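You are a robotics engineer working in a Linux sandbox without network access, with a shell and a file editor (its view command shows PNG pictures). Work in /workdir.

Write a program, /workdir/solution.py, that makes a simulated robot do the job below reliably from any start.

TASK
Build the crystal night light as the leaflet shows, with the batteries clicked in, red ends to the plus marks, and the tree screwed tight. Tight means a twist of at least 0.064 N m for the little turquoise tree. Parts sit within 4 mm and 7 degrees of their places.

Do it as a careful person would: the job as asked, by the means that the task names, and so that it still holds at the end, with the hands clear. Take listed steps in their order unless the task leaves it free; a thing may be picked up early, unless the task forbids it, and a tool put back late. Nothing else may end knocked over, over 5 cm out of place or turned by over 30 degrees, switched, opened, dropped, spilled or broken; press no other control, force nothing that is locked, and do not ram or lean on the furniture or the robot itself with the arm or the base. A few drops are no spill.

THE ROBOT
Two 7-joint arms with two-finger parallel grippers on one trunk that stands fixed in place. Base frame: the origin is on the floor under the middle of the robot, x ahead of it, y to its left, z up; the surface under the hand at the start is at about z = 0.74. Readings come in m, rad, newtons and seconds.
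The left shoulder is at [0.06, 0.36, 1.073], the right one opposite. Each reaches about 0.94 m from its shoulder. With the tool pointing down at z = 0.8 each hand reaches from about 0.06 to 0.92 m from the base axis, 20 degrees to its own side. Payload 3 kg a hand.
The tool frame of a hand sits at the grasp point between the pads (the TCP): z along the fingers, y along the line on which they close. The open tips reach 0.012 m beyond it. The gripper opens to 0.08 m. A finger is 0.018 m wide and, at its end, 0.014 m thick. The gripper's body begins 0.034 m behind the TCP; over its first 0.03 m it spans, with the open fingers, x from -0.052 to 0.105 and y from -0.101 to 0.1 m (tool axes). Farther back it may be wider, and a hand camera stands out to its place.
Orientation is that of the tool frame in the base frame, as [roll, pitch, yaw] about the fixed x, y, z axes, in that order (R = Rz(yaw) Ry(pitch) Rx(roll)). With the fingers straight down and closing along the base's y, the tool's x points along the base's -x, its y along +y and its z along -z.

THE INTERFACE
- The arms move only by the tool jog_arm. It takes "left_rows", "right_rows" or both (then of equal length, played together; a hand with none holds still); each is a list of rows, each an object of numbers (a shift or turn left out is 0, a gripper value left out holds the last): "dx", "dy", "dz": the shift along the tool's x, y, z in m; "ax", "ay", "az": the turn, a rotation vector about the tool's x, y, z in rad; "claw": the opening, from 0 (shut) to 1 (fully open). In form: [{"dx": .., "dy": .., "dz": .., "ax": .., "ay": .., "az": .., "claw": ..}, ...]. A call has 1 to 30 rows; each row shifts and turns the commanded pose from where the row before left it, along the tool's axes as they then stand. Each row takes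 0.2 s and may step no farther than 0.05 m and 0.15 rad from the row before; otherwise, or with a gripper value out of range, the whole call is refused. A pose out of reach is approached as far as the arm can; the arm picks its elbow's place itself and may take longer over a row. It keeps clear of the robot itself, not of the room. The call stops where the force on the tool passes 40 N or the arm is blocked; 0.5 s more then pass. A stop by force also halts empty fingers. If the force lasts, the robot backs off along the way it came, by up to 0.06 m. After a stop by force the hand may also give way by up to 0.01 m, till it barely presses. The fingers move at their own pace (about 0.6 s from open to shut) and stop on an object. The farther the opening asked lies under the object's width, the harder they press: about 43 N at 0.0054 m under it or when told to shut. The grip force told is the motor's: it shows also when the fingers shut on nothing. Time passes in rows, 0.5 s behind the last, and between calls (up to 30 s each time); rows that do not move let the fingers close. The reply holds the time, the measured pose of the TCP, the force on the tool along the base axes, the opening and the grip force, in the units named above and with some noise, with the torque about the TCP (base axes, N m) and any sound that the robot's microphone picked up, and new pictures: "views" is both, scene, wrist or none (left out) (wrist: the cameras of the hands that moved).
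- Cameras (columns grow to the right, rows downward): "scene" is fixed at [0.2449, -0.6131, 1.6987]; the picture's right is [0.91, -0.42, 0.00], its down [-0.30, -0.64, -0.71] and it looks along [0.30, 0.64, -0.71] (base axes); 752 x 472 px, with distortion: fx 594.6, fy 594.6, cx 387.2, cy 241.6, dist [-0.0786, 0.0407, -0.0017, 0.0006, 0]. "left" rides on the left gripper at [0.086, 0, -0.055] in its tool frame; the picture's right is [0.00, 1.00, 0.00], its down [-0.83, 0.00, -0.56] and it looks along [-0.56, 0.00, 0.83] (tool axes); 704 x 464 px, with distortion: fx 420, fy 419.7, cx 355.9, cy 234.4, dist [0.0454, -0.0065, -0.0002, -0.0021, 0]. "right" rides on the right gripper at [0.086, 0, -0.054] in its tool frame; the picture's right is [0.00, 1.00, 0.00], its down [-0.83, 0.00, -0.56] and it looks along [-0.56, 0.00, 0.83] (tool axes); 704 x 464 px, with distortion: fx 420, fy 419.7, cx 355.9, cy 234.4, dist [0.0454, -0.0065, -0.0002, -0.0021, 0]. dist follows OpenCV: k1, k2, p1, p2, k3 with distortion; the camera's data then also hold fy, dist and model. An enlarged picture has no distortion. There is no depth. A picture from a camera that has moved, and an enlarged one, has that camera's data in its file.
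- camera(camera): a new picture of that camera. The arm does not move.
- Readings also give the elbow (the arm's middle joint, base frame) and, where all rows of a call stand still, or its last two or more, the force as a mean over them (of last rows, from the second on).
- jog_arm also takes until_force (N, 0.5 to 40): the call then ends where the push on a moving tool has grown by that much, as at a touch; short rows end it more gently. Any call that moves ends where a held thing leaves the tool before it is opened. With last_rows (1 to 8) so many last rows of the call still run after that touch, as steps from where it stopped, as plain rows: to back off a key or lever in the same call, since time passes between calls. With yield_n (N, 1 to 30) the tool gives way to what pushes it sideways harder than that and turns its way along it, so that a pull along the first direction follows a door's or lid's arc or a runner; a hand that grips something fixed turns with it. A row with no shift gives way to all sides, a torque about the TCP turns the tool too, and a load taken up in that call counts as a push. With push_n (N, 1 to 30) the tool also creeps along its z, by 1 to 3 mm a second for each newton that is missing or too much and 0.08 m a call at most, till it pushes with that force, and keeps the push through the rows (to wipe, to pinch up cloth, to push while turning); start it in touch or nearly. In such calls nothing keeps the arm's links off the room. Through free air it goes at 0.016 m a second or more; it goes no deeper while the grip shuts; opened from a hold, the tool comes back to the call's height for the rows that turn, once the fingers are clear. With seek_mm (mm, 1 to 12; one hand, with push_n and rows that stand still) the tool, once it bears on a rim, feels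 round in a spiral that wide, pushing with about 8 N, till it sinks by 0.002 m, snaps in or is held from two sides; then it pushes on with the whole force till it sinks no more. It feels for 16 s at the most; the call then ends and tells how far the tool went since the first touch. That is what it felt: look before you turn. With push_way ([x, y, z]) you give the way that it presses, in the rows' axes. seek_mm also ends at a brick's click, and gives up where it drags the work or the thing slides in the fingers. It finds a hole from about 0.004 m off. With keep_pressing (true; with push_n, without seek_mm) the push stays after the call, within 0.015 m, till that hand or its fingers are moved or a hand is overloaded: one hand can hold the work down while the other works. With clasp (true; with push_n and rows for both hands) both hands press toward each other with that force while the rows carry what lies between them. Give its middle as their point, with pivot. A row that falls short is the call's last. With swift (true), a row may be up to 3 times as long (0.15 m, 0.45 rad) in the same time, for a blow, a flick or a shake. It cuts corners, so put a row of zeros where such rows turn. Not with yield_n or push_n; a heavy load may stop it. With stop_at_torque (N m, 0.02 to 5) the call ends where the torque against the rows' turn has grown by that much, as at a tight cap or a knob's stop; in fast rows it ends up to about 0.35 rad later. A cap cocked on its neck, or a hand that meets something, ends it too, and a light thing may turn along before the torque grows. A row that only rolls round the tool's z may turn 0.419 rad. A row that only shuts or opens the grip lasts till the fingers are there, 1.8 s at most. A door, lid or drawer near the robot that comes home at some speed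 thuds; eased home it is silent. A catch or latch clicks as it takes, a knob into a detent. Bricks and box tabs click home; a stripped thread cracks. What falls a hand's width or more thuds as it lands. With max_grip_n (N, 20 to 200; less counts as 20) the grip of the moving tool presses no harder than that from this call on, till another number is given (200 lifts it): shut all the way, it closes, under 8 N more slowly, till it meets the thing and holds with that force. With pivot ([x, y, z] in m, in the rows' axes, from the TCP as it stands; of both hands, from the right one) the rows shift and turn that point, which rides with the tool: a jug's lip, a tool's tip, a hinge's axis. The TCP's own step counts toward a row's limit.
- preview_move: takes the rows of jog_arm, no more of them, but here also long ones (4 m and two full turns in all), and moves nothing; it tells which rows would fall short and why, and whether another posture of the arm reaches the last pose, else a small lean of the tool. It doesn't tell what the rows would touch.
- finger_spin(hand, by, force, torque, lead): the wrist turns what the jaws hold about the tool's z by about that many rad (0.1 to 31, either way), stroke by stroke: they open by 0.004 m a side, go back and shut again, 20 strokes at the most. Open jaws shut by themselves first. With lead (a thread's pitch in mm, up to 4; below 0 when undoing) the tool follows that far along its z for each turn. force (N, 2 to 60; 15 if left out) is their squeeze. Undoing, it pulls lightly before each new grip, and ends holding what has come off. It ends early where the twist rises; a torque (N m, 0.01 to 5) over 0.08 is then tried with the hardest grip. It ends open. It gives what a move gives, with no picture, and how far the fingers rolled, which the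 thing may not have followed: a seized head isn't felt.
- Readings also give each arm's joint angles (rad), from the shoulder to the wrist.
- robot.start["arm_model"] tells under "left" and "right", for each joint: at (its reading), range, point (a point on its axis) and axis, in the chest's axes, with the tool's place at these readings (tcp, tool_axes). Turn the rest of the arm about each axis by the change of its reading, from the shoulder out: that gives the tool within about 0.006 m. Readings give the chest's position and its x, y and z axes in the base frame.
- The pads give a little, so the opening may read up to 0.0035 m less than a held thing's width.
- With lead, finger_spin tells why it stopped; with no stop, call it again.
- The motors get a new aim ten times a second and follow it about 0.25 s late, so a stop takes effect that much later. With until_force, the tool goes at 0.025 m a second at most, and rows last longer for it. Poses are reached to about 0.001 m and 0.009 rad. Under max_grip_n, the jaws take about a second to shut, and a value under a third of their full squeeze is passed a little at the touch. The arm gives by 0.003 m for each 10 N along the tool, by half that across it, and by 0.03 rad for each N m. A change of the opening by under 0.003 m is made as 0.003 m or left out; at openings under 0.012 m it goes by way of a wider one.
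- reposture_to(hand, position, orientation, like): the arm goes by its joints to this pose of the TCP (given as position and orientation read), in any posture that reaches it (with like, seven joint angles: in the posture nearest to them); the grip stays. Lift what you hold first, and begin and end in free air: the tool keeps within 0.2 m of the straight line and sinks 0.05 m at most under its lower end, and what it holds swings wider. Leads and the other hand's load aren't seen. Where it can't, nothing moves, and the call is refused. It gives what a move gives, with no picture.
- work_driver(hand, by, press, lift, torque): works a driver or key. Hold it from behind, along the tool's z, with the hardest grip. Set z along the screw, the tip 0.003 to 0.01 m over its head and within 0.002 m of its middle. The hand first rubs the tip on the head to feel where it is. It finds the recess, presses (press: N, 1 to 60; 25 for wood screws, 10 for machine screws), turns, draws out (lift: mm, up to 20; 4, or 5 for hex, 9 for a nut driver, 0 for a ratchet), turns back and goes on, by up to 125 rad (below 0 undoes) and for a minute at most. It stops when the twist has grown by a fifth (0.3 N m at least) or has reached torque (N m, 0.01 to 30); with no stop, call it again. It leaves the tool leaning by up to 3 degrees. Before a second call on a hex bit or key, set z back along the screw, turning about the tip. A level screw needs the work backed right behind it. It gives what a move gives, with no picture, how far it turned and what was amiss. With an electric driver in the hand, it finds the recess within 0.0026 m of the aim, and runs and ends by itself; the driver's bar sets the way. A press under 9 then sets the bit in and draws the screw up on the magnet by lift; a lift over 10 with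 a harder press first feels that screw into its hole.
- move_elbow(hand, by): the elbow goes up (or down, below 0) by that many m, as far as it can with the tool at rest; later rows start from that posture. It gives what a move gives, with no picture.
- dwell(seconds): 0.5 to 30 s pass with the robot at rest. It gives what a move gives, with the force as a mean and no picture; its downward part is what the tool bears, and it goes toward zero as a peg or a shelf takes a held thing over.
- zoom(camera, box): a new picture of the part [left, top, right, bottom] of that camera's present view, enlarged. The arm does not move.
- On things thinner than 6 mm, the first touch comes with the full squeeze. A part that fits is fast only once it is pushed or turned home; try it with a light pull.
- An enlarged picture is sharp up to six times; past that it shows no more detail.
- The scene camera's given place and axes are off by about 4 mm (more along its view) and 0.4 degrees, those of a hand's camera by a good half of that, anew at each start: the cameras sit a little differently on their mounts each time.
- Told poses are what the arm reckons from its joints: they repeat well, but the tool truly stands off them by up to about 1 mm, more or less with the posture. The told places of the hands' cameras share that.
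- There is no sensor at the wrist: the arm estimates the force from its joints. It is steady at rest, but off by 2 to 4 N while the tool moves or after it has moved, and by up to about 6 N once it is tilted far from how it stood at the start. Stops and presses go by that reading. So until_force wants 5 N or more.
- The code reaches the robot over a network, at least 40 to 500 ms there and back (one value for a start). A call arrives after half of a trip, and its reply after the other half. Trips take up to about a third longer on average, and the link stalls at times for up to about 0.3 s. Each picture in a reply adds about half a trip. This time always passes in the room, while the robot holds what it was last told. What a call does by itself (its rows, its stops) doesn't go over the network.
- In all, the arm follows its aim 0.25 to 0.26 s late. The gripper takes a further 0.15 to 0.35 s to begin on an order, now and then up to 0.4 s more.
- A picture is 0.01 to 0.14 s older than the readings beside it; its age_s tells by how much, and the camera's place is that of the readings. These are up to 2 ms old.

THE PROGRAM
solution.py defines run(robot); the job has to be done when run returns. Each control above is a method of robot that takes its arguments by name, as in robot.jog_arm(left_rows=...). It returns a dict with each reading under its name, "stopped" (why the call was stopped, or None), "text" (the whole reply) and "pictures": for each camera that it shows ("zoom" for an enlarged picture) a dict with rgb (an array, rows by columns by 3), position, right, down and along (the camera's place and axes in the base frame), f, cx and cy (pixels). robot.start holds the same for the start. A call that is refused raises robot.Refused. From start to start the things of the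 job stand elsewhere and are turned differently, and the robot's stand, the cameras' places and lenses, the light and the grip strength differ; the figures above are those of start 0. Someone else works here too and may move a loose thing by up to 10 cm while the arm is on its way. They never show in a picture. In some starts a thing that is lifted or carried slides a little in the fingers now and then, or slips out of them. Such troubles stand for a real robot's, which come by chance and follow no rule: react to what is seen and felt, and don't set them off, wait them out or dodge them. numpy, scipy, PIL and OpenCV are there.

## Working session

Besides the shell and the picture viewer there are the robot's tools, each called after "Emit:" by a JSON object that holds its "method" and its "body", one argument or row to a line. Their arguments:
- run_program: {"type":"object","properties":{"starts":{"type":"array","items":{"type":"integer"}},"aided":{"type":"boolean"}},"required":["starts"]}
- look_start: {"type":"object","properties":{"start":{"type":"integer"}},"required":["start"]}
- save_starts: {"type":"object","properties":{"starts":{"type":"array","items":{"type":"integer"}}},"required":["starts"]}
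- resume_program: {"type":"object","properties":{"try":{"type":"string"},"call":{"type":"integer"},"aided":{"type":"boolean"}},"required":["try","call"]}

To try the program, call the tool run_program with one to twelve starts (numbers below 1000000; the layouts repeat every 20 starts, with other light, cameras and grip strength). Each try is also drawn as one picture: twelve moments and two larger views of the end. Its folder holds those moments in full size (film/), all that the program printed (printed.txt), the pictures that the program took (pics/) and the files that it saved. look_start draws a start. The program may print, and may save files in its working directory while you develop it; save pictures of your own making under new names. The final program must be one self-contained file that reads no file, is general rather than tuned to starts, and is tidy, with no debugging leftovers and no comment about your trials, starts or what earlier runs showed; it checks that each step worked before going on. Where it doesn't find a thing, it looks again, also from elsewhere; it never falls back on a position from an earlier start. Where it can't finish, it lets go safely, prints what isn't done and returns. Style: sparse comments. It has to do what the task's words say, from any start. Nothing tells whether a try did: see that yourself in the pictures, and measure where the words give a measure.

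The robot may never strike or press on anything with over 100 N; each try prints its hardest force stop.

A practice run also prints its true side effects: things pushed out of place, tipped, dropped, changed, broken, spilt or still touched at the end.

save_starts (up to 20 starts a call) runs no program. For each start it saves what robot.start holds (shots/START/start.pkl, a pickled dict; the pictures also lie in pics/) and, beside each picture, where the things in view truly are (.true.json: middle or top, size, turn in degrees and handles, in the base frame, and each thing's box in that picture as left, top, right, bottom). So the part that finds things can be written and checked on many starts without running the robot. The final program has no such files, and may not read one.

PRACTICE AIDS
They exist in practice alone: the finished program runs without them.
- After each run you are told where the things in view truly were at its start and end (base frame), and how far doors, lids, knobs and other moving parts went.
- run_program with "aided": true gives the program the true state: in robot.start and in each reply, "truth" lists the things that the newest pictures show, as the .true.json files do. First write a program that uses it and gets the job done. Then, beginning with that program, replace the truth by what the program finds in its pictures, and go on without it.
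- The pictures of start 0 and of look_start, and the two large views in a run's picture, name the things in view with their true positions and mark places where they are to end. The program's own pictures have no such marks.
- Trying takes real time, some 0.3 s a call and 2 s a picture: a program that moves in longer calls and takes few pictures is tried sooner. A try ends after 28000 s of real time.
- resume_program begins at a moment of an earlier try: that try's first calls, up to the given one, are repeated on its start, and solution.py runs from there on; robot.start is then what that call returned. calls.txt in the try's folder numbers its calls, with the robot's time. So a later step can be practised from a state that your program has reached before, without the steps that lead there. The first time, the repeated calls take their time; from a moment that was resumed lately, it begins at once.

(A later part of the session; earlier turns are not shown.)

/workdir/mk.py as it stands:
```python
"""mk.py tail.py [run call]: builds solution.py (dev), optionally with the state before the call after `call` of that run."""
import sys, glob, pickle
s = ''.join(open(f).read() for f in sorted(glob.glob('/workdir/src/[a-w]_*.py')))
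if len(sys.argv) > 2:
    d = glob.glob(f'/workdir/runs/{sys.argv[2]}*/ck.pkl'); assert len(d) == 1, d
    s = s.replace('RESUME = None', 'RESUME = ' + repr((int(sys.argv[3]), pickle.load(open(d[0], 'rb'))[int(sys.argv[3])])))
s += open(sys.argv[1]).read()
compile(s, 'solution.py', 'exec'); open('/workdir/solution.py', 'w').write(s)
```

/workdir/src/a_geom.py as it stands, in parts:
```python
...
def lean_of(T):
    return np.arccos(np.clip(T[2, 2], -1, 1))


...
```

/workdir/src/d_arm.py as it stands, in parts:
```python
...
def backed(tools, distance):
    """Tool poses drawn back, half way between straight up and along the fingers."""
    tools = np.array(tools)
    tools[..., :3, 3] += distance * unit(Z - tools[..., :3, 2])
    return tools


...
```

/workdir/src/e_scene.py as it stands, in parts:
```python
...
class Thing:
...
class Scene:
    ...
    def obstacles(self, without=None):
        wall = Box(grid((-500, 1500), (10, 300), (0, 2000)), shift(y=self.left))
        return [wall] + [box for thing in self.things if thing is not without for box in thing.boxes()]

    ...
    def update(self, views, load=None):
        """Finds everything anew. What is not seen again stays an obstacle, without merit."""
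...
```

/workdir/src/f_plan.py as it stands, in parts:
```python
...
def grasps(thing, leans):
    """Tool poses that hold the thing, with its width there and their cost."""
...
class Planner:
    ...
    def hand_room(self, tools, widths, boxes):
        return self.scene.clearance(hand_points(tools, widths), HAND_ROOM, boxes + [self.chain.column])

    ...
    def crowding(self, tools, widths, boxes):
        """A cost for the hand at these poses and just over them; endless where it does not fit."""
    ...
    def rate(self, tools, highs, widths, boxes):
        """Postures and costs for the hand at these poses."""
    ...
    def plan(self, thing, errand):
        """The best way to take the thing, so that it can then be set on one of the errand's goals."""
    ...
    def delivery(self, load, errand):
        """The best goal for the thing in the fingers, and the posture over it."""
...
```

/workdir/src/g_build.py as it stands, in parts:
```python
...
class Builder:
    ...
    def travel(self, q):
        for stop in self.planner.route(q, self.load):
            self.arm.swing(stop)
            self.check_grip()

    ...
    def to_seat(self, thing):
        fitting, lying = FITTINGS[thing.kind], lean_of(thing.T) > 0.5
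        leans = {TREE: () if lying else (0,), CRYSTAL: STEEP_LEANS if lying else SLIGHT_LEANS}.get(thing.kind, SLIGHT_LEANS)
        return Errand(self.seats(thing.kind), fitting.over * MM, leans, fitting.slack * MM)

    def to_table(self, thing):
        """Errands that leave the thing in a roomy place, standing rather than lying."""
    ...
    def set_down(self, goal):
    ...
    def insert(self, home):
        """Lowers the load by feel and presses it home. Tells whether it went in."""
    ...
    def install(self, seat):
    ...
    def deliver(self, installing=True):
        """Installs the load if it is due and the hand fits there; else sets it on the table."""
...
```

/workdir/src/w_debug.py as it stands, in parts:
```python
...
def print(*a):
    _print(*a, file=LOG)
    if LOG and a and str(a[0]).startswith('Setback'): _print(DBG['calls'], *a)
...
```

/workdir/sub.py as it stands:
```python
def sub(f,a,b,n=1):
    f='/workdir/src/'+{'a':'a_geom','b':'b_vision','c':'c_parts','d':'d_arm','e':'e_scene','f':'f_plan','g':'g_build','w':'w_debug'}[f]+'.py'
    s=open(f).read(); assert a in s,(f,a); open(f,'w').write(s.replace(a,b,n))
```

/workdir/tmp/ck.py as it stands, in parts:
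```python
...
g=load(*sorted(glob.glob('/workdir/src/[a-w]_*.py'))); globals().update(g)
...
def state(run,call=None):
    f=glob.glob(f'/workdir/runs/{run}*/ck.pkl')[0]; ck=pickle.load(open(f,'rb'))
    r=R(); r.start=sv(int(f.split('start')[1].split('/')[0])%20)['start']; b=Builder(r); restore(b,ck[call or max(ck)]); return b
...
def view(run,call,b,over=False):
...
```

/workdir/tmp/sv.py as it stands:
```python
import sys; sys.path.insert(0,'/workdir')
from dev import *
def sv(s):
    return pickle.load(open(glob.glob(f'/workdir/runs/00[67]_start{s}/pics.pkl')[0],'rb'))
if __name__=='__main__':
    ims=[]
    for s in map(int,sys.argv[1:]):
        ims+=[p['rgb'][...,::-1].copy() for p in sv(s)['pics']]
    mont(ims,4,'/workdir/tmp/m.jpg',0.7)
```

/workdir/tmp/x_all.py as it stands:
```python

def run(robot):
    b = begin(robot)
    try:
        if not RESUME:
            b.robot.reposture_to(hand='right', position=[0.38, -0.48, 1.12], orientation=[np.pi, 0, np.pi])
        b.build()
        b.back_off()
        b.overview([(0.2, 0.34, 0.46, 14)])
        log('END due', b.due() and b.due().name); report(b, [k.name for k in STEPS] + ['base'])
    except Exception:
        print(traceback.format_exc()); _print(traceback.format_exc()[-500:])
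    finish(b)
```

```bash
cd /workdir && python sm.py 017
```

```text
## 017_start20
336 tree c0.8 l0 w50 insp0.0
Setback: the tree is not where it was
350 tree c5.8 l55 w25 insp0.52 insp0.58 insp0.58
374 tree c0.9 l0 w50 insp0.52 insp0.51 insp0.55
395 tree c0.9 l0 w50 insp0.47 insp0.51 insp0.52
416 tree c0.9 l0 w50 insp0.48 insp0.55 insp0.53
437 tree c0.9 l0 w50 insp0.55 insp0.5 insp0.51
458 tree c0.9 l0 w50 insp0.56 insp0.56 insp0.54
479 tree c0.9 l0 w50 insp0.48 insp0.5 insp0.49
500 tree c0.9 l0 w50 insp0.53 insp0.57 insp0.46
521 tree c0.9 l0 w50 insp0.52 insp0.54 insp0.51
542 tree c0.9 l0 w50 insp0.53 insp0.51 insp0.51
563 tree c0.9 l0 w50 insp0.46 insp0.53 insp0.53
584 tree c0.9 l0 w50 insp0.5 insp0.53 insp0.55
606 tree c0.9 l0 w50 insp0.51 insp0.51 insp0.55
627 tree c0.9 l0 w50 insp0.52 insp0.56 insp0.57
649 tree c0.9 l0 w50 insp0.51 insp0.47 insp0.52
670 tree c0.9 l0 w50 insp0.53 insp0.5 load0.77/5.1/4 insp0.44
691 tree c0.9 l0 w50 insp0.51 insp0.53 insp0.54
712 tree c0.9 l0 w50 insp0.51 insp0.55 insp0.59
733 tree c0.9 l0 w50 insp0.59 insp0.52 load0.77/4.4/4 insp0.55
754 tree c0.9 l0 w50 insp0.49 insp0.53 insp0.51
775 tree c0.9 l0 w50 insp0.52 insp0.52 insp0.54
796 tree c0.9 l0 w50 insp0.53 insp0.52 insp0.56
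817 tree c0.9 l0 w50 insp0.5 insp0.54 insp0.5
838 tree c0.9 l0 w50 insp0.56 insp0.52 insp0.5
859 tree c0.9 l0 w50 insp0.55 insp0.55 load0.81/4.6/4 insp0.48
880 tree c0.9 l0 w50 insp0.53 insp0.59 insp0.18
Setback: the tree is not where it was
911 tree c0.9 l0 w50 insp0.57 insp0.58
933 tree c0.9 l0 w50 insp0.57 insp0.56 insp0.58
954 tree c0.9 l0 w50 insp0.57 insp0.52 insp0.56
975 tree c0.9 l0 w50 insp0.55 insp0.56 insp0.55
996 tree c0.9 l0 w50 insp0.57 insp0.56 load0.78/4.4/4 insp0.57
1017 tree c0.9 l0 w50 insp0.52 insp0.58 load0.79/5.0/5 insp0.5
1038 tree c0.9 l0 w50 insp0.54 insp0.55 insp0.52
1059 tree c0.9 l0 w50 insp0.49 insp0.49 load0.77/4.3/4 insp0.56
1080 tree c0.9 l0 w50 insp0.58 insp0.52
1101 tree c0.9 l0 w50
1122 tree c0.9 l0 w50 insp0.58
1143 tree c0.9 l0 w50 insp0.57
1164 tree c0.9 l0 w50 insp0.59
1185 tree c0.9 l0 w50 insp0.18
Setback: the tree is not where it was
1215 tree c0.9 l0 w50 insp0.57 insp0.57 insp0.56
1236 tree c0.9 l0 w50 insp0.58 insp0.56 insp0.56
1257 tree c0.9 l0 w50 insp0.55 load0.81/5.0/5 insp0.56
1278 tree c0.9 l0 w50 insp0.53 load0.83/5.1/5
1299 tree c0.9 l0 w50 insp0.56 insp0.55 insp0.16
Setback: the tree is not where it was
1329 tree c1.0 l0 w50 insp0.57 insp0.57 insp0.58
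1350 tree c0.9 l0 w50 insp0.58 insp0.53 insp0.54
1371 tree c0.9 l0 w50 insp0.54 insp0.49 insp0.54
1392 tree c0.9 l0 w50 insp0.52 insp0.59 load0.78/5.0/5 insp0.51
1413 tree c0.9 l0 w50 insp0.49 insp0.57 insp0.51
1434 tree c0.9 l0 w50 insp0.5 insp0.5 insp0.57
1455 tree c0.9 l0 w50 insp0.51 insp0.51 load0.76/4.7/5 insp0.5
1476 tree c0.9 l0 w50 insp0.5 insp0.53 insp0.59
1497 tree c0.9 l0 w50 insp0.57 insp0.53
1518 tree c0.9 l0 w50
1539 tree c0.9 l0 w50 insp0.58
1560 tree c0.9 l0 w50 insp0.57 insp0.58
1581 tree c0.9 l0 w50 insp0.57 load0.79/4.6/5
1602 tree c0.9 l0 w50 insp0.57 insp0.15
Setback: the tree is not where it was
[1624] END due tree
```

```bash
cd /workdir
cat > tmp/t1.py <<'EOF'
from ck import *
b=state('017_start20',374); s=b.scene; P=b.planner
th=s.of(TREE)[0]; print(th.middle/MM, th.T[:3,2], s.front, s.left)
e=next(b.to_table(th)); print([g[:3,3]/MM for g in e.goals[::12]])
boxes=s.obstacles(th)
tools,w,c=grasps(th,e.leans)
q,x=P.rate(tools,backed(tools,HOVER),w+.016,boxes)
for T,cc,xx,cr in zip(tools,c,x,P.crowding(tools,w+.016,boxes)):
    if abs(T[2,1])<0.01 and T[:3,2]@th.T[:3,2]<0: print(round(180-lean_of(T)/DEG),'camz',round(T[2,0],2),cc,round(cr,1),round(xx,1), round(P.hand_room(T[None],.066,boxes)[0]/MM,1))
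EOF
cd tmp; python t1.py
```

```text
[452.9 170.4 760.9] [0.8 0.5 0.3] 0.371 0.585
[array([453., 175., 740.]), array([453., 235., 740.]), array([453., 295., 740.])]
24 camz 0.41 0 inf inf -3.6
32 camz 0.53 0 inf inf -11.4
40 camz 0.64 0 inf inf -18.6
48 camz 0.74 0 inf inf -28.6
55 camz 0.82 0 inf inf -41.1
55 camz -0.82 0 inf inf -41.1
48 camz -0.74 0 inf inf -28.6
40 camz -0.64 3 inf inf -19.3
32 camz -0.53 3 inf inf -27.4
24 camz -0.41 3 inf inf -28.1
```

```bash
cd /workdir && cat > tmp/ed5.py <<'EOF'
import sys; sys.path.insert(0,'/workdir')
from sub import sub
sub('f','''    def delivery(self, load, errand):
        """The best goal for the thing in the fingers, and the posture over it."""
        if not errand.goals:
            return None
''','''    def deliveries(self, load, errand):
        """The goals that the thing in the fingers can be set on, best first, each with the posture over it."""
        if not errand.goals:
            return []
''')
sub('f','''        k = np.argmin(cost + 0.15 * np.abs(stops - self.arm.q).sum(1))
        return (errand.goals[k], stops[k]) if np.isfinite(cost[k]) else None''','''        order = np.argsort(cost + 0.15 * np.abs(stops - self.arm.q).sum(1))
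        return [(errand.goals[k], stops[k]) for k in order if np.isfinite(cost[k])]''')
sub('g','''        way = installing and thing.kind is self.due() and straight and self.planner.delivery(self.load, self.to_seat(thing))
        if way:
            self.travel(way[1])
            return self.install(way[0])
        for errand in self.to_table(thing):
            way = self.planner.delivery(self.load, errand)
            if way:
                self.travel(way[1])
                return self.set_down(way[0])
''','''        if installing and thing.kind is self.due() and straight:
            for seat, posture in self.planner.deliveries(self.load, self.to_seat(thing)):
                self.travel(posture)
                return self.install(seat)
        for errand in self.to_table(thing):
            ways = self.planner.deliveries(self.load, errand)
            if ways:
                goal, posture = next((way for way in ways[::2] if self.handy(Thing(thing.kind, way[0]))), ways[-1])
                self.travel(posture)
                return self.set_down(goal)
''')
sub('g','''    def choose(self, kind):''','''    def handy(self, thing):
        """Whether a thing that lay like this could be installed, or at least be stood up."""
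        if thing.kind is not self.due():
            return True
        errands = [self.to_seat(thing)]
        if abs(lean_of(thing.T) - lean_of(thing.kind.rests[0])) > 0.5:
            errands.append(next(self.to_table(thing)))
        return any(self.planner.plan(thing, errand) for errand in errands)

    def choose(self, kind):''')
sub('g','range(60)','range(45)')
EOF
python tmp/ed5.py; cat > tmp/t1.py <<'EOF'
from ck import *
import cProfile,pstats
b=state('015_start20',346); s=b.scene
vs=[view('015_start20',c,b,True) for c in (340,342,344,346)]
s.update(vs)
pr=cProfile.Profile(); pr.enable()
for i in range(4):
    t=time.time(); p,th,e=b.choose(TREE); print(time.time()-t, p.cost,p.width,180-lean_of(th.T@p.grasp)/DEG,lean_of(e.goals[0])/DEG)
    if lean_of(th.T)<0.1: break
    b.load=Thing(TREE,inv(p.grasp)); s.loose.remove(th); b.arm.width=p.width; b.arm.T=th.T@p.grasp; b.arm.q=p.posture
    b.travel=lambda q:None
    def sd(g): s.loose.append(Thing(TREE,g)); b.load=None; print('  ->',g[:3,3]/MM,g[:3,2])
    b.set_down=sd; t=time.time(); b.deliver(); print(time.time()-t)
pr.disable(); pstats.Stats(pr).sort_stats('tottime').print_stats(6)
EOF
cd tmp; python t1.py | cut -c1-150
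```

```text
19.34104323387146 5.832053019670855 0.0254 54.999999999999986 75.3
  -> [436.6 302.5 752.3] [0.5 0.8 0.3]
1.8596742153167725
2.4393227100372314 3.7878182362573307 0.05 32.00000000000003 0.0
  -> [453. 331. 740.] [0. 0. 1.]
1.0500895977020264
0.7847599983215332 0.9420149910222044 0.05 1.2074182791366184e-06 0.0
         747292 function calls (747260 primitive calls) in 25.475 seconds

   Ordered by: internal time
   List reduced from 285 to 6 due to restriction <6>

   ncalls  tottime  percall  cumtime  percall filename:lineno(function)
    56160   12.965    0.000   12.965    0.000 {method 'reduce' of 'numpy.ufunc' objects}
     6796    3.346    0.000   14.759    0.002 /workdir/src/a_geom.py:124(gap)
     2080    1.741    0.001    1.741    0.001 {built-in method numpy._core._multiarray_umath.c_einsum}
     1080    1.246    0.001    1.439    0.001 /workdir/src/d_arm.py:66(links)
       40    1.075    0.027    6.451    0.161 /workdir/src/d_arm.py:82(solve)
```

```bash
cd /workdir && cat > tmp/ed6.py <<'EOF'
import sys; sys.path.insert(0,'/workdir')
from sub import sub
sub('a','''        d = np.abs((points - self.centre) @ self.axes) - self.half
        return np.linalg.norm(np.maximum(d, 0), axis=-1) + np.minimum(d.max(-1), 0)''','''        d = np.array([np.abs(points @ axis - self.centre @ axis) - half for axis, half in zip(self.axes.T, self.half)])
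        return np.sqrt((np.maximum(d, 0) ** 2).sum(0)) + np.minimum(d.max(0), 0)''')
sub('e','''        low, high = points.min(1), points.max(1)
''','''        by_axis = np.ascontiguousarray(points.swapaxes(1, 2))
        low, high = by_axis.min(2), by_axis.max(2)
''')
EOF
python tmp/ed6.py; cd tmp; python t1.py | cut -c1-150 | head -18; cd ..; python mk.py tmp/x_all.py 017_start20 374
```

```text
8.650948286056519 5.832053019670857 0.0254 54.999999999999986 75.3
  -> [436.6 302.5 752.3] [0.5 0.8 0.3]
0.8692841529846191
1.1793596744537354 3.7878182362573307 0.05 32.00000000000003 0.0
  -> [453. 331. 740.] [0. 0. 1.]
0.5331625938415527
0.3391413688659668 0.9420149910222044 0.05 1.2074182791366184e-06 0.0
         720418 function calls (720386 primitive calls) in 11.572 seconds

   Ordered by: internal time
   List reduced from 285 to 6 due to restriction <6>

   ncalls  tottime  percall  cumtime  percall filename:lineno(function)
     6796    2.134    0.000    2.747    0.000 /workdir/src/a_geom.py:124(gap)
     2080    1.774    0.001    1.774    0.001 {built-in method numpy._core._multiarray_umath.c_einsum}
     1080    1.272    0.001    1.445    0.001 /workdir/src/d_arm.py:66(links)
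       40    1.069    0.027    6.469    0.162 /workdir/src/d_arm.py:82(solve)
```

Emit:
{"method": "resume_program", "body": {
  "try": "017_start20",
  "call": 374,
  "aided": true
}}

```text
start 20: the program ran to its end; ended at 928 s after 99 calls; force stops 0; side effects: none; picture: runs/018_start20/film.png
truly, at the start (base frame, m): weighted lamp base middle [0.592, 0.222, 0.764], turned 4.0 degrees; green lamp board middle [0.465, 0.427, 0.746], turned -149.0 degrees; lamp cover middle [0.618, 0.423, 0.775], turned -103.0 degrees; rose quartz crystal middle [0.413, 0.329, 0.759], turned 55.0 degrees; rose quartz crystal middle [0.393, 0.228, 0.759], turned -120.0 degrees; rose quartz crystal middle [0.734, 0.161, 0.759], turned -49.0 degrees; rose quartz crystal middle [0.572, -0.062, 0.759], turned 94.0 degrees; clear case middle [0.794, 0.471, 0.822], turned -51.0 degrees; blue battery middle [0.456, 0.141, 0.747], turned -29.0 degrees; blue battery middle [0.709, 0.01, 0.747], turned -71.0 degrees; blue battery middle [0.589, -0.025, 0.747], turned 12.0 degrees; little turquoise tree middle [0.464, 0.268, 0.761], turned -2.0 degrees; battery rest middle [0.476, 0.075, 0.748], turned -90.0 degrees; crystal block middle [0.606, 0.05, 0.748], turned -90.0 degrees; stand shelf middle [0.534, -0.215, 0.758], turned -90.0 degrees; stand shelf middle [0.456, -0.215, 0.758], turned -90.0 degrees
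truly, at the end (base frame, m): weighted lamp base middle [0.594, 0.222, 0.764], turned 4.0 degrees; lamp cover middle [0.593, 0.222, 0.793], turned -86.0 degrees; rose quartz crystal middle [0.629, 0.192, 0.818], turned -26.0 degrees; rose quartz crystal middle [0.558, 0.252, 0.818], turned -145.0 degrees; rose quartz crystal middle [0.624, 0.257, 0.818], turned -25.0 degrees; rose quartz crystal middle [0.563, 0.187, 0.818], turned 94.0 degrees; clear case middle [0.592, 0.223, 0.84], turned -86.0 degrees; little turquoise tree middle [0.593, 0.222, 0.855], turned -139.0 degrees; leaflet middle [0.866, 0.157, 0.873], turned -91.0 degrees; stepped side middle [0.583, -0.601, 0.85], turned -90.0 degrees; crystal block middle [0.606, 0.05, 0.748], turned -90.0 degrees; stepped side middle [0.583, -0.649, 0.85], turned -90.0 degrees; walnut stand base middle [0.583, -0.45, 0.749], turned -90.0 degrees; orange carnelian tree middle [0.471, -0.715, 0.772], turned -90.0 degrees; battery rest middle [0.476, 0.075, 0.748], turned -90.0 degrees; slotted block middle [0.584, -0.625, 0.75], turned -90.0 degrees
```

```bash
cd /workdir && python sm.py 018 | head -30; python mk.py tmp/x_all.py
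```

```text
## 018_start20
376 tree c0.9 l0 w50 insp0.51 insp0.48 insp0.54
397 tree c4.1 l40 w50
418 tree c0.7 l0 w50 h3.6 h3.7 spin18.5 spin0.035T S0.75/0.2
446 case c1.2 l0 w23 h50.0 seek h-1.7 S0.88/1.1
[473] END due None
```

Emit:
{"method": "run_program", "body": {
  "starts": [22,24,25,26,27,28],
  "aided": true
}}

```text
start 22: the program ran to its end; ended at 319 s after 157 calls; force stops 0; side effects: none; picture: runs/019_start22/film.png
truly, at the start (base frame, m): weighted lamp base middle [0.458, 0.256, 0.764], turned -88.0 degrees; green lamp board middle [0.337, 0.516, 0.746], turned -153.0 degrees; lamp cover middle [0.284, 0.378, 0.775], turned -178.0 degrees; rose quartz crystal middle [0.351, 0.188, 0.759], turned -12.0 degrees; rose quartz crystal middle [0.455, 0.38, 0.759], turned 56.0 degrees; rose quartz crystal middle [0.466, -0.015, 0.759], turned -149.0 degrees; rose quartz crystal middle [0.395, 0.41, 0.759], turned -178.0 degrees; clear case middle [0.518, 0.485, 0.822], turned 105.0 degrees; blue battery middle [0.247, 0.255, 0.747], turned -21.0 degrees; blue battery middle [0.267, 0.187, 0.747], turned 61.0 degrees; blue battery middle [0.456, 0.028, 0.747], turned 23.0 degrees; little turquoise tree middle [0.347, 0.02, 0.761], turned 95.0 degrees; crystal block middle [0.456, 0.1, 0.748], turned -90.0 degrees; green sign middle [0.531, -0.165, 0.779], turned -90.0 degrees; leaflet middle [0.687, 0.149, 0.873], turned -85.0 degrees; stand shelf middle [0.462, -0.165, 0.758], turned -90.0 degrees
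truly, at the end (base frame, m): weighted lamp base middle [0.458, 0.256, 0.764], turned -87.0 degrees; green lamp board middle [0.337, 0.516, 0.746], turned -153.0 degrees; lamp cover middle [0.284, 0.378, 0.775], turned -178.0 degrees; rose quartz crystal middle [0.351, 0.188, 0.759], turned -12.0 degrees; rose quartz crystal middle [0.455, 0.38, 0.759], turned 56.0 degrees; rose quartz crystal middle [0.466, -0.015, 0.759], turned -149.0 degrees; rose quartz crystal middle [0.395, 0.41, 0.759], turned -178.0 degrees; clear case middle [0.518, 0.485, 0.822], turned 105.0 degrees; blue battery middle [0.247, 0.255, 0.747], turned -21.0 degrees; blue battery middle [0.458, 0.256, 0.772], turned -89.0 degrees; blue battery middle [0.488, 0.258, 0.771], turned -88.0 degrees; little turquoise tree middle [0.347, 0.02, 0.761], turned 95.0 degrees; stepped side middle [0.433, -0.551, 0.85], turned -90.0 degrees; stepped side middle [0.433, -0.599, 0.85], turned -90.0 degrees; walnut stand base middle [0.433, -0.4, 0.749], turned -90.0 degrees; leaflet middle [0.687, 0.149, 0.873], turned -85.0 degrees
78 Setback: it found no way there; nothing moved
89 Setback: it found no way there; nothing moved
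100 Setback: it found no way there; nothing moved
111 Setback: it found no way there; nothing moved
122 Setback: it found no way there; nothing moved
133 Setback: it found no way there; nothing moved
144 Setback: it found no way there; nothing moved
155 Setback: it found no way there; nothing moved

start 24: the program ran to its end; ended at 632 s after 346 calls; force stops 0; side effects: pressed on wallx+ with the arm or base; picture: runs/019_start24/film.png
truly, at the start (base frame, m): weighted lamp base middle [0.439, 0.157, 0.764], turned -103.0 degrees; green lamp board middle [0.415, 0.458, 0.746], turned 80.0 degrees; lamp cover middle [0.606, 0.41, 0.775], turned -125.0 degrees; rose quartz crystal middle [0.383, 0.266, 0.759], turned 158.0 degrees; rose quartz crystal middle [0.607, -0.031, 0.759], turned 101.0 degrees; rose quartz crystal middle [0.481, 0.262, 0.759], turned -150.0 degrees; rose quartz crystal middle [0.572, -0.103, 0.759], turned 137.0 degrees; clear case middle [0.789, 0.385, 0.822], turned 40.0 degrees; blue battery middle [0.384, 0.336, 0.747], turned -121.0 degrees; blue battery middle [0.587, 0.103, 0.747], turned 65.0 degrees; blue battery middle [0.573, 0.16, 0.747], turned 175.0 degrees; little turquoise tree middle [0.462, -0.087, 0.761], turned 12.0 degrees; crystal block middle [0.506, 0.0, 0.748], turned -90.0 degrees; battery rest middle [0.376, 0.025, 0.748], turned -90.0 degrees; green sign middle [0.581, -0.265, 0.779], turned -90.0 degrees; stand shelf middle [0.512, -0.265, 0.758], turned -90.0 degrees
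truly, at the end (base frame, m): weighted lamp base middle [0.376, 0.162, 0.764], turned -105.0 degrees; lamp cover middle [0.377, 0.161, 0.793], turned 165.0 degrees; rose quartz crystal middle [0.383, 0.266, 0.759], turned 158.0 degrees; rose quartz crystal middle [0.337, 0.137, 0.818], turned 105.0 degrees; rose quartz crystal middle [0.401, 0.12, 0.818], turned 165.0 degrees; rose quartz crystal middle [0.417, 0.184, 0.818], turned 164.0 degrees; clear case middle [0.789, 0.385, 0.822], turned 40.0 degrees; little turquoise tree middle [0.462, -0.087, 0.761], turned 12.0 degrees; stepped side middle [0.483, -0.651, 0.85], turned -90.0 degrees; walnut stand base middle [0.483, -0.5, 0.749], turned -90.0 degrees; leaflet middle [0.747, 0.063, 0.873], turned -93.0 degrees; stepped side middle [0.483, -0.699, 0.85], turned -90.0 degrees; stand shelf middle [0.356, -0.265, 0.758], turned -90.0 degrees; crystal block middle [0.506, 0.0, 0.748], turned -90.0 degrees; stand shelf middle [0.434, -0.265, 0.758], turned -90.0 degrees; slotted block middle [0.484, -0.675, 0.75], turned -90.0 degrees
24 Setback: the views of the base disagree
46 Setback: the views of the base disagree
289 Setback: the arm was stopped: stopped (left hand): the arm was blocked (forearm on something outside); the commanded pose is now the measured one
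300 Setback: the arm was stopped: stopped (left hand): the arm was blocked (forearm on something outside); the commanded pose is now the measured one
311 Setback: the arm was stopped: stopped (left hand): the arm was blocked (forearm on something outside); the commanded pose is now the measured one
322 Setback: the arm was stopped: stopped (left hand): the arm was blocked (forearm on something outside); the commanded pose is now the measured one
333 Setback: the arm was stopped: stopped (left hand): the arm was blocked (forearm on something outside); the commanded pose is now the measured one
344 Setback: the arm was stopped: stopped (left hand): the arm was blocked (forearm on something outside); the commanded pose is now the measured one

start 25: the program ran to its end; ended at 695 s after 344 calls; force stops 0; side effects: none; picture: runs/019_start25/film.png
truly, at the start (base frame, m): weighted lamp base middle [0.36, 0.142, 0.764], turned -166.0 degrees; green lamp board middle [0.359, 0.361, 0.746], turned 141.0 degrees; lamp cover middle [0.496, 0.327, 0.775], turned -98.0 degrees; rose quartz crystal middle [0.638, 0.062, 0.759], turned -174.0 degrees; rose quartz crystal middle [0.381, -0.083, 0.759], turned 103.0 degrees; rose quartz crystal middle [0.5, 0.08, 0.759], turned 141.0 degrees; rose quartz crystal middle [0.535, 0.205, 0.759], turned -1.0 degrees; clear case middle [0.698, 0.441, 0.822], turned -95.0 degrees; blue battery middle [0.495, 0.209, 0.747], turned 102.0 degrees; blue battery middle [0.298, -0.04, 0.747], turned -57.0 degrees; blue battery middle [0.57, 0.081, 0.747], turned -79.0 degrees; little turquoise tree middle [0.457, -0.103, 0.761], turned -156.0 degrees; green sign middle [0.581, -0.265, 0.779], turned -90.0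 degrees; leaflet middle [0.781, 0.043, 0.873], turned -96.0 degrees; stand shelf middle [0.512, -0.265, 0.758], turned -90.0 degrees; leaflet middle [0.77, -0.43, 0.873], turned -90.0 degrees
truly, at the end (base frame, m): weighted lamp base middle [0.36, 0.142, 0.764], turned -166.0 degrees; lamp cover middle [0.36, 0.142, 0.793], turned -165.0 degrees; rose quartz crystal middle [0.32, 0.166, 0.818], turned -165.0 degrees; rose quartz crystal middle [0.383, 0.182, 0.818], turned 135.0 degrees; rose quartz crystal middle [0.4, 0.117, 0.818], turned 135.0 degrees; rose quartz crystal middle [0.335, 0.101, 0.818], turned -47.0 degrees; clear case middle [0.359, 0.141, 0.84], turned -166.0 degrees; little turquoise tree middle [0.36, 0.142, 0.855], turned 84.0 degrees; stepped side middle [0.483, -0.651, 0.85], turned -90.0 degrees; walnut stand base middle [0.483, -0.5, 0.749], turned -90.0 degrees; stepped side middle [0.483, -0.699, 0.85], turned -90.0 degrees; leaflet middle [0.781, 0.043, 0.873], turned -96.0 degrees; crystal block middle [0.506, 0.0, 0.748], turned -90.0 degrees; stand shelf middle [0.356, -0.265, 0.758], turned -90.0 degrees; stand shelf middle [0.434, -0.265, 0.758], turned -90.0 degrees; slotted block middle [0.484, -0.675, 0.75], turned -90.0 degrees

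start 26: the program ran to its end; ended at 187 s after 105 calls; force stops 0; side effects: lamp cell2 is still touched; picture: runs/019_start26/film.png
truly, at the start (base frame, m): weighted lamp base middle [0.47, 0.161, 0.764], turned 118.0 degrees; green lamp board middle [0.304, 0.365, 0.746], turned 163.0 degrees; lamp cover middle [0.446, 0.402, 0.775], turned -168.0 degrees; rose quartz crystal middle [0.251, 0.073, 0.759], turned -144.0 degrees; rose quartz crystal middle [0.287, 0.252, 0.759], turned -90.0 degrees; rose quartz crystal middle [0.427, -0.09, 0.759], turned 46.0 degrees; rose quartz crystal middle [0.548, 0.012, 0.747], turned -14.0 degrees; clear case middle [0.668, 0.43, 0.822], turned 84.0 degrees; blue battery middle [0.241, -0.092, 0.747], turned -85.0 degrees; blue battery middle [0.498, -0.098, 0.747], turned 69.0 degrees; blue battery middle [0.279, 0.361, 0.749], turned 86.0 degrees; little turquoise tree middle [0.325, 0.151, 0.761], turned 101.0 degrees; green sign middle [0.531, -0.265, 0.779], turned -90.0 degrees; leaflet middle [0.72, -0.43, 0.873], turned -90.0 degrees; stand shelf middle [0.462, -0.265, 0.758], turned -90.0 degrees; shelf rest middle [0.411, -0.265, 0.754], turned -90.0 degrees
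truly, at the end (base frame, m): weighted lamp base middle [0.47, 0.161, 0.764], turned 118.0 degrees; green lamp board middle [0.304, 0.365, 0.746], turned 163.0 degrees; lamp cover middle [0.446, 0.402, 0.775], turned -168.0 degrees; rose quartz crystal middle [0.251, 0.073, 0.759], turned -144.0 degrees; rose quartz crystal middle [0.287, 0.252, 0.759], turned -90.0 degrees; rose quartz crystal middle [0.427, -0.09, 0.759], turned 46.0 degrees; rose quartz crystal middle [0.548, 0.012, 0.747], turned -14.0 degrees; clear case middle [0.668, 0.43, 0.822], turned 84.0 degrees; blue battery middle [0.496, 0.175, 0.771], turned 118.0 degrees; blue battery middle [0.47, 0.161, 0.772], turned 118.0 degrees; blue battery middle [0.277, 0.364, 0.868], turned 87.0 degrees; little turquoise tree middle [0.325, 0.151, 0.761], turned 101.0 degrees; battery rest middle [0.326, 0.025, 0.748], turned -90.0 degrees; stepped side middle [0.433, -0.651, 0.85], turned -90.0 degrees; walnut stand base middle [0.433, -0.5, 0.749], turned -90.0 degrees; stepped side middle [0.433, -0.699, 0.85], turned -90.0 degrees
89 Setback: it found no way there; nothing moved
91 Setback: it found no way there; nothing moved
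93 Setback: it found no way there; nothing moved
95 Setback: it found no way there; nothing moved
97 Setback: it found no way there; nothing moved
99 Setback: it found no way there; nothing moved
101 Setback: it found no way there; nothing moved
103 Setback: it found no way there; nothing moved
:3]).as_euler('xyz').tolist()))
                                      ^^^^^^^^^^^^^^^^^^^^^^^^^^^^^^^^^^^^^^^^^^^^^^^^^^^^^^^^^^^^^^^^^^^^^
  File "solution.py", line 1574, in call
    try: r = getattr(self.r, name)(**k)
             ~~~~~~~~~~~~~~~~~~~~~^^^^^
           ~~~~~~~~~~~~^^
Refused: it found no way there; nothing moved

start 27: the program ran to its end; ended at 258 s after 125 calls; force stops 0; side effects: lamp cell2 is still touched; picture: runs/019_start27/film.png
truly, at the start (base frame, m): weighted lamp base middle [0.369, 0.263, 0.764], turned 81.0 degrees; green lamp board middle [0.298, 0.421, 0.746], turned -100.0 degrees; lamp cover middle [0.428, 0.459, 0.775], turned 5.0 degrees; rose quartz crystal middle [0.587, 0.294, 0.759], turned -75.0 degrees; rose quartz crystal middle [0.486, 0.275, 0.759], turned -97.0 degrees; rose quartz crystal middle [0.51, 0.014, 0.759], turned 71.0 degrees; rose quartz crystal middle [0.471, 0.016, 0.759], turned -79.0 degrees; clear case middle [0.664, 0.484, 0.822], turned 171.0 degrees; blue battery middle [0.365, 0.076, 0.747], turned 152.0 degrees; blue battery middle [0.484, 0.217, 0.747], turned 115.0 degrees; blue battery middle [0.317, 0.397, 0.749], turned -98.0 degrees; little turquoise tree middle [0.557, 0.156, 0.761], turned 123.0 degrees; leaflet middle [0.742, 0.181, 0.873], turned -97.0 degrees; green sign middle [0.531, -0.165, 0.779], turned -90.0 degrees; crystal block middle [0.456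, 0.1, 0.748], turned -90.0 degrees; stand shelf middle [0.462, -0.165, 0.758], turned -90.0 degrees
truly, at the end (base frame, m): weighted lamp base middle [0.368, 0.263, 0.764], turned 81.0 degrees; green lamp board middle [0.293, 0.422, 0.746], turned -102.0 degrees; lamp cover middle [0.428, 0.459, 0.775], turned 5.0 degrees; rose quartz crystal middle [0.587, 0.294, 0.759], turned -75.0 degrees; rose quartz crystal middle [0.486, 0.275, 0.759], turned -97.0 degrees; rose quartz crystal middle [0.51, 0.014, 0.759], turned 71.0 degrees; rose quartz crystal middle [0.471, 0.016, 0.759], turned -79.0 degrees; clear case middle [0.664, 0.484, 0.822], turned 171.0 degrees; blue battery middle [0.398, 0.258, 0.771], turned 80.0 degrees; blue battery middle [0.368, 0.263, 0.771], turned 80.0 degrees; blue battery middle [0.356, 0.393, 0.943], turned -143.0 degrees; little turquoise tree middle [0.557, 0.156, 0.761], turned 123.0 degrees; stepped side middle [0.433, -0.551, 0.85], turned -90.0 degrees; battery rest middle [0.326, 0.125, 0.748], turned -90.0 degrees; stepped side middle [0.433, -0.599, 0.85], turned -90.0 degrees; crystal block middle [0.456, 0.1, 0.748], turned -90.0 degrees
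35 Setback: the hand was stopped: stopped in row 2 (left hand): the held thing left the tool; the commanded pose is now the measured one
36 Setback: the battery slipped out of the fingers
113 Setback: it found no way there; nothing moved
115 Setback: it found no way there; nothing moved
117 Setback: it found no way there; nothing moved
119 Setback: it found no way there; nothing moved
121 Setback: it found no way there; nothing moved
123 Setback: it found no way there; nothing moved
:3]).as_euler('xyz').tolist()))
                                      ^^^^^^^^^^^^^^^^^^^^^^^^^^^^^^^^^^^^^^^^^^^^^^^^^^^^^^^^^^^^^^^^^^^^^
  File "solution.py", line 1574, in call
    try: r = getattr(self.r, name)(**k)
             ~~~~~~~~~~~~~~~~~~~~~^^^^^
           ~~~~~~~~~~~~^^
Refused: it found no way there; nothing moved

start 28: the program ran to its end; ended at 788 s after 375 calls; force stops 0; side effects: none; picture: runs/019_start28/film.png
truly, at the start (base frame, m): weighted lamp base middle [0.589, 0.217, 0.764], turned 89.0 degrees; green lamp board middle [0.467, 0.434, 0.746], turned 107.0 degrees; lamp cover middle [0.612, 0.432, 0.775], turned -65.0 degrees; rose quartz crystal middle [0.393, 0.019, 0.759], turned -47.0 degrees; rose quartz crystal middle [0.419, 0.339, 0.759], turned 45.0 degrees; rose quartz crystal middle [0.402, 0.214, 0.759], turned -111.0 degrees; rose quartz crystal middle [0.467, 0.205, 0.759], turned 85.0 degrees; clear case middle [0.782, 0.432, 0.822], turned -116.0 degrees; blue battery middle [0.41, 0.16, 0.747], turned -122.0 degrees; blue battery middle [0.503, -0.086, 0.747], turned 31.0 degrees; blue battery middle [0.432, 0.272, 0.747], turned 134.0 degrees; little turquoise tree middle [0.465, -0.006, 0.761], turned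 85.0 degrees; stand shelf middle [0.456, -0.215, 0.758], turned -90.0 degrees; battery rest middle [0.476, 0.075, 0.748], turned -90.0 degrees; stand shelf middle [0.534, -0.215, 0.758], turned -90.0 degrees; crystal block middle [0.606, 0.05, 0.748], turned -90.0 degrees
truly, at the end (base frame, m): weighted lamp base middle [0.589, 0.217, 0.764], turned 89.0 degrees; lamp cover middle [0.589, 0.217, 0.793], turned -90.0 degrees; rose quartz crystal middle [0.556, 0.251, 0.818], turned -1.0 degrees; rose quartz crystal middle [0.621, 0.249, 0.818], turned 60.0 degrees; rose quartz crystal middle [0.621, 0.183, 0.818], turned -120.0 degrees; rose quartz crystal middle [0.556, 0.184, 0.818], turned 119.0 degrees; clear case middle [0.588, 0.218, 0.84], turned 180.0 degrees; little turquoise tree middle [0.589, 0.217, 0.855], turned 67.0 degrees; leaflet middle [0.844, 0.098, 0.873], turned -99.0 degrees; stepped side middle [0.583, -0.601, 0.85], turned -90.0 degrees; crystal block middle [0.606, 0.05, 0.748], turned -90.0 degrees; stepped side middle [0.583, -0.649, 0.85], turned -90.0 degrees; walnut stand base middle [0.583, -0.45, 0.749], turned -90.0 degrees; orange carnelian tree middle [0.471, -0.715, 0.772], turned -90.0 degrees; battery rest middle [0.476, 0.075, 0.748], turned -90.0 degrees; slotted block middle [0.584, -0.625, 0.75], turned -90.0 degrees
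226 Setback: the crystal does not keep its place
```

```bash
cd /workdir && python sm.py 019
```

```text
## 019_start22
[23] calibration [ 0.39 -0.56 -1.14 -0.19 1.38 -0.3 -1.37 -0.53 0. 0. 0. 0.5 ] [0.56 0.9 0.79 0.91]
25 battery c4.4 l20 w14 h6.1 <snap> h1.9 S0.92/1.0
51 battery c6.4 l20 w14 load0.91/0.9/5 h4.0 <snap> h-0.7 S0.89/0.3
77 battery c7.7 l14 w14
[78] reposture_to REFUSED it found no way there; nothing moved
Setback: it found no way there; nothing moved
88 battery c7.7 l14 w14
[89] reposture_to REFUSED it found no way there; nothing moved
Setback: it found no way there; nothing moved
99 battery c7.7 l14 w14
[100] reposture_to REFUSED it found no way there; nothing moved
Setback: it found no way there; nothing moved
110 battery c7.7 l14 w14
[111] reposture_to REFUSED it found no way there; nothing moved
Setback: it found no way there; nothing moved
121 battery c7.7 l14 w14
[122] reposture_to REFUSED it found no way there; nothing moved
Setback: it found no way there; nothing moved
132 battery c7.7 l14 w14
[133] reposture_to REFUSED it found no way there; nothing moved
Setback: it found no way there; nothing moved
143 battery c7.7 l14 w14
[144] reposture_to REFUSED it found no way there; nothing moved
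Setback: it found no way there; nothing moved
154 battery c8.2 l14 w14
[155] reposture_to REFUSED it found no way there; nothing moved
Setback: it found no way there; nothing moved
[157] END due battery
## 019_start24
[24] calibration [-0.35 -0.14 1.8 2.2 -1.84 4. 0.62 0.03 0. 0. 0. -1.44] [0.04 0.05 0.01 0.02]
Setback: the views of the base disagree
[46] calibration [-0.28 -0.61 2.64 0.49 4.78 1.35 -2.22 -2.28 0. 0. 0. -2.7 ] [0.31 0.92 0.85 0.9 ]
Setback: the views of the base disagree
[69] calibration [-0.05 -0.24 2. 2.18 2.81 1.23 -1.65 -2.05 0. 0. 0. 5.06] [0.53 0.91 0.88 0.6 ]
71 battery c2.2 l0 w14 h4.6 <snap> h-0.8 S0.92/1.1
97 battery c3.2 l0 w14
100 battery c3.2 l0 w14 h4.6 <snap> h-0.5 S0.92/0.8
125 battery c7.8 l14 w14 h4.6 <snap> h-0.0 S0.91/2.2
150 board c1.8 l0 w17
153 board c1.8 l0 w17 h-0.0 h-0.1 S0.98/0.7
178 cover c1.3 l0 w24 h2.2 h1.7 S0.98/0.6
203 crystal c1.0 l0 w14
206 crystal c1.0 l0 w14 h0.8 h0.8 S0.88/1.2
232 crystal c1.6 l0 w14 h0.5 h0.4 S0.88/1.2
259 crystal c2.1 l0 w14
262 crystal c1.9 l0 w14 h1.1 h1.1 S0.88/1.1
288 crystal c2.3 l0 w14
Setback: the arm was stopped: stopped (left hand): the arm was blocked (forearm on something outside); the commanded pose is now the measured one
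299 crystal c2.7 l0 w14
Setback: the arm was stopped: stopped (left hand): the arm was blocked (forearm on something outside); the commanded pose is now the measured one
310 crystal c2.3 l0 w14
Setback: the arm was stopped: stopped (left hand): the arm was blocked (forearm on something outside); the commanded pose is now the measured one
321 crystal c2.3 l0 w14
Setback: the arm was stopped: stopped (left hand): the arm was blocked (forearm on something outside); the commanded pose is now the measured one
332 crystal c2.4 l0 w14
Setback: the arm was stopped: stopped (left hand): the arm was blocked (forearm on something outside); the commanded pose is now the measured one
343 crystal c2.3 l0 w14
Setback: the arm was stopped: stopped (left hand): the arm was blocked (forearm on something outside); the commanded pose is now the measured one
[346] END due crystal
## 019_start25
[24] calibration [-1.19 1.65 3.82 -0.15 0.21 2.17 -2.95 3.24 0. 0. 0. -1.78] [0.76 0.93 0.84 0.9 ]
26 battery c2.4 l0 w14 h5.1 <snap> h-0.6 S0.92/0.5
52 battery c3.1 l0 w14 h5.6 <snap> h0.2 S0.89/1.4
78 battery c7.3 l10 w14 h5.1 <snap> h-0.2 S0.91/1.4
104 board c2.6 l0 w17 h-0.5 h-0.6 S0.93/0.2
130 cover c1.3 l0 w24 car0.45 car0.41 h0.5 h0.0 S0.99/0.5
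156 crystal c0.9 l0 w14
159 crystal c0.9 l0 w14 h0.3 h0.3 S0.88/0.7
187 crystal c1.2 l0 w14
190 crystal c1.2 l0 w14 h-0.4 h-0.5 S0.88/0.3
217 crystal c1.3 l0 w14 h-0.3 h-0.4 S0.88/0.4
245 crystal c2.3 l0 w14 h8.5 seek h0.3 S0.88/2.1
272 tree c4.0 l40 w50
293 tree c1.2 l0 w50 h2.4 h2.4 spin18.605T S0.75/1.5
319 case c1.6 l0 w23 h0.3 h0.0 S0.9/0.6
[344] END due None
## 019_start26
[22] calibration [-0.03 -2.23 -1.32 -0.3 -1.01 -1.57 0.55 2.34 0. 0. 0. 0.83] [0.82 0.93 0.85 0.93]
24 battery c1.7 l0 w14 h4.9 <snap> h0.1 S0.9/0.3
51 battery c3.0 l0 w14 h3.8 <snap> h-0.7 S0.89/0.5
77 battery c13.9 l20 w14
[89] reposture_to REFUSED it found no way there; nothing moved
Setback: it found no way there; nothing moved
[91] reposture_to REFUSED it found no way there; nothing moved
Setback: it found no way there; nothing moved
[93] reposture_to REFUSED it found no way there; nothing moved
Setback: it found no way there; nothing moved
[95] reposture_to REFUSED it found no way there; nothing moved
Setback: it found no way there; nothing moved
[97] reposture_to REFUSED it found no way there; nothing moved
Setback: it found no way there; nothing moved
[99] reposture_to REFUSED it found no way there; nothing moved
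Setback: it found no way there; nothing moved
[101] reposture_to REFUSED it found no way there; nothing moved
Setback: it found no way there; nothing moved
[103] reposture_to REFUSED it found no way there; nothing moved
Setback: it found no way there; nothing moved
[105] reposture_to REFUSED it found no way there; nothing moved
## 019_start27
[23] calibration [-0.89 -1.3 1.44 -2.69 -2.8 0.72 -2.05 -0.74 0. 0. 0. -2.33] [0.8 0.91 0.92 0.89]
25 battery c2.3 l0 w14
Setback: the hand was stopped: stopped in row 2 (left hand): the held thing left the tool; the commanded pose is now the measured one
Setback: the battery slipped out of the fingers
47 battery c2.4 l0 w14 h4.8 <snap> h-0.5 S0.93/0.1
74 battery c5.5 l0 w14 h3.8 <snap> h-1.4 S0.89/1.3
100 battery c8.7 l10 w14 load0.92/2.4/3
[113] reposture_to REFUSED it found no way there; nothing moved
Setback: it found no way there; nothing moved
[115] reposture_to REFUSED it found no way there; nothing moved
Setback: it found no way there; nothing moved
[117] reposture_to REFUSED it found no way there; nothing moved
Setback: it found no way there; nothing moved
[119] reposture_to REFUSED it found no way there; nothing moved
Setback: it found no way there; nothing moved
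[121] reposture_to REFUSED it found no way there; nothing moved
Setback: it found no way there; nothing moved
[123] reposture_to REFUSED it found no way there; nothing moved
Setback: it found no way there; nothing moved
[125] reposture_to REFUSED it found no way there; nothing moved
## 019_start28
[22] calibration [ 0.82 -0.55 0.8 0.15 2.27 1.38 2.01 0.43 0. 0. 0. -1.11] [0.79 0.88 0.86 0.91]
24 battery c2.1 l0 w14 h4.0 <snap> h-0.8 S0.9/0.7
[51] glance True bas 0.93/0 blo 0.85/1 res 0.53/3 cov 0.98/0 cas 0.90/0 boa 0.82/0 tre 0.79/6 bat 0.92/1 bat 0.97/1 cry 1.00/0 cry 1.00/0 cry 0.94/0 cry 1.00/0
59 battery c3.3 l0 w14 h5.4 <snap> h-0.6 S0.92/0.3
85 battery c4.8 l20 w14 h4.8 <snap> h-0.4 S0.89/0.9
112 board c1.3 l0 w17 load0.97/5.4/1 h-0.2 h-0.3 S0.96/0.6
138 cover c0.8 l0 w24 h0.1 h0.1 S0.98/0.7
164 crystal c0.9 l0 w14 h0.1 h0.2 S0.88/0.7
191 crystal c0.9 l0 w14 load0.81/3.8/8 load0.86/1.6/5 h0.9 h0.9 S0.88/0.8
217 crystal c1.4 l0 w14
220 crystal c1.5 l0 w14
223 crystal c1.5 l0 w14
Setback: the crystal does not keep its place
237 crystal c1.5 l0 w14
240 crystal c1.5 l0 w14 h0.3 h0.2 S0.85/0.5
267 crystal c1.5 l0 w14
271 crystal c1.5 l0 w14 h0.3 h0.2 S0.88/0.8
298 tree c4.2 l32 w50
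319 tree c0.7 l0 w50 h4.8 h4.6 spin18.012T S0.73/0.9
348 case c1.2 l0 w23 h-0.1 h-0.2 S0.92/0.5
[375] END due None
```

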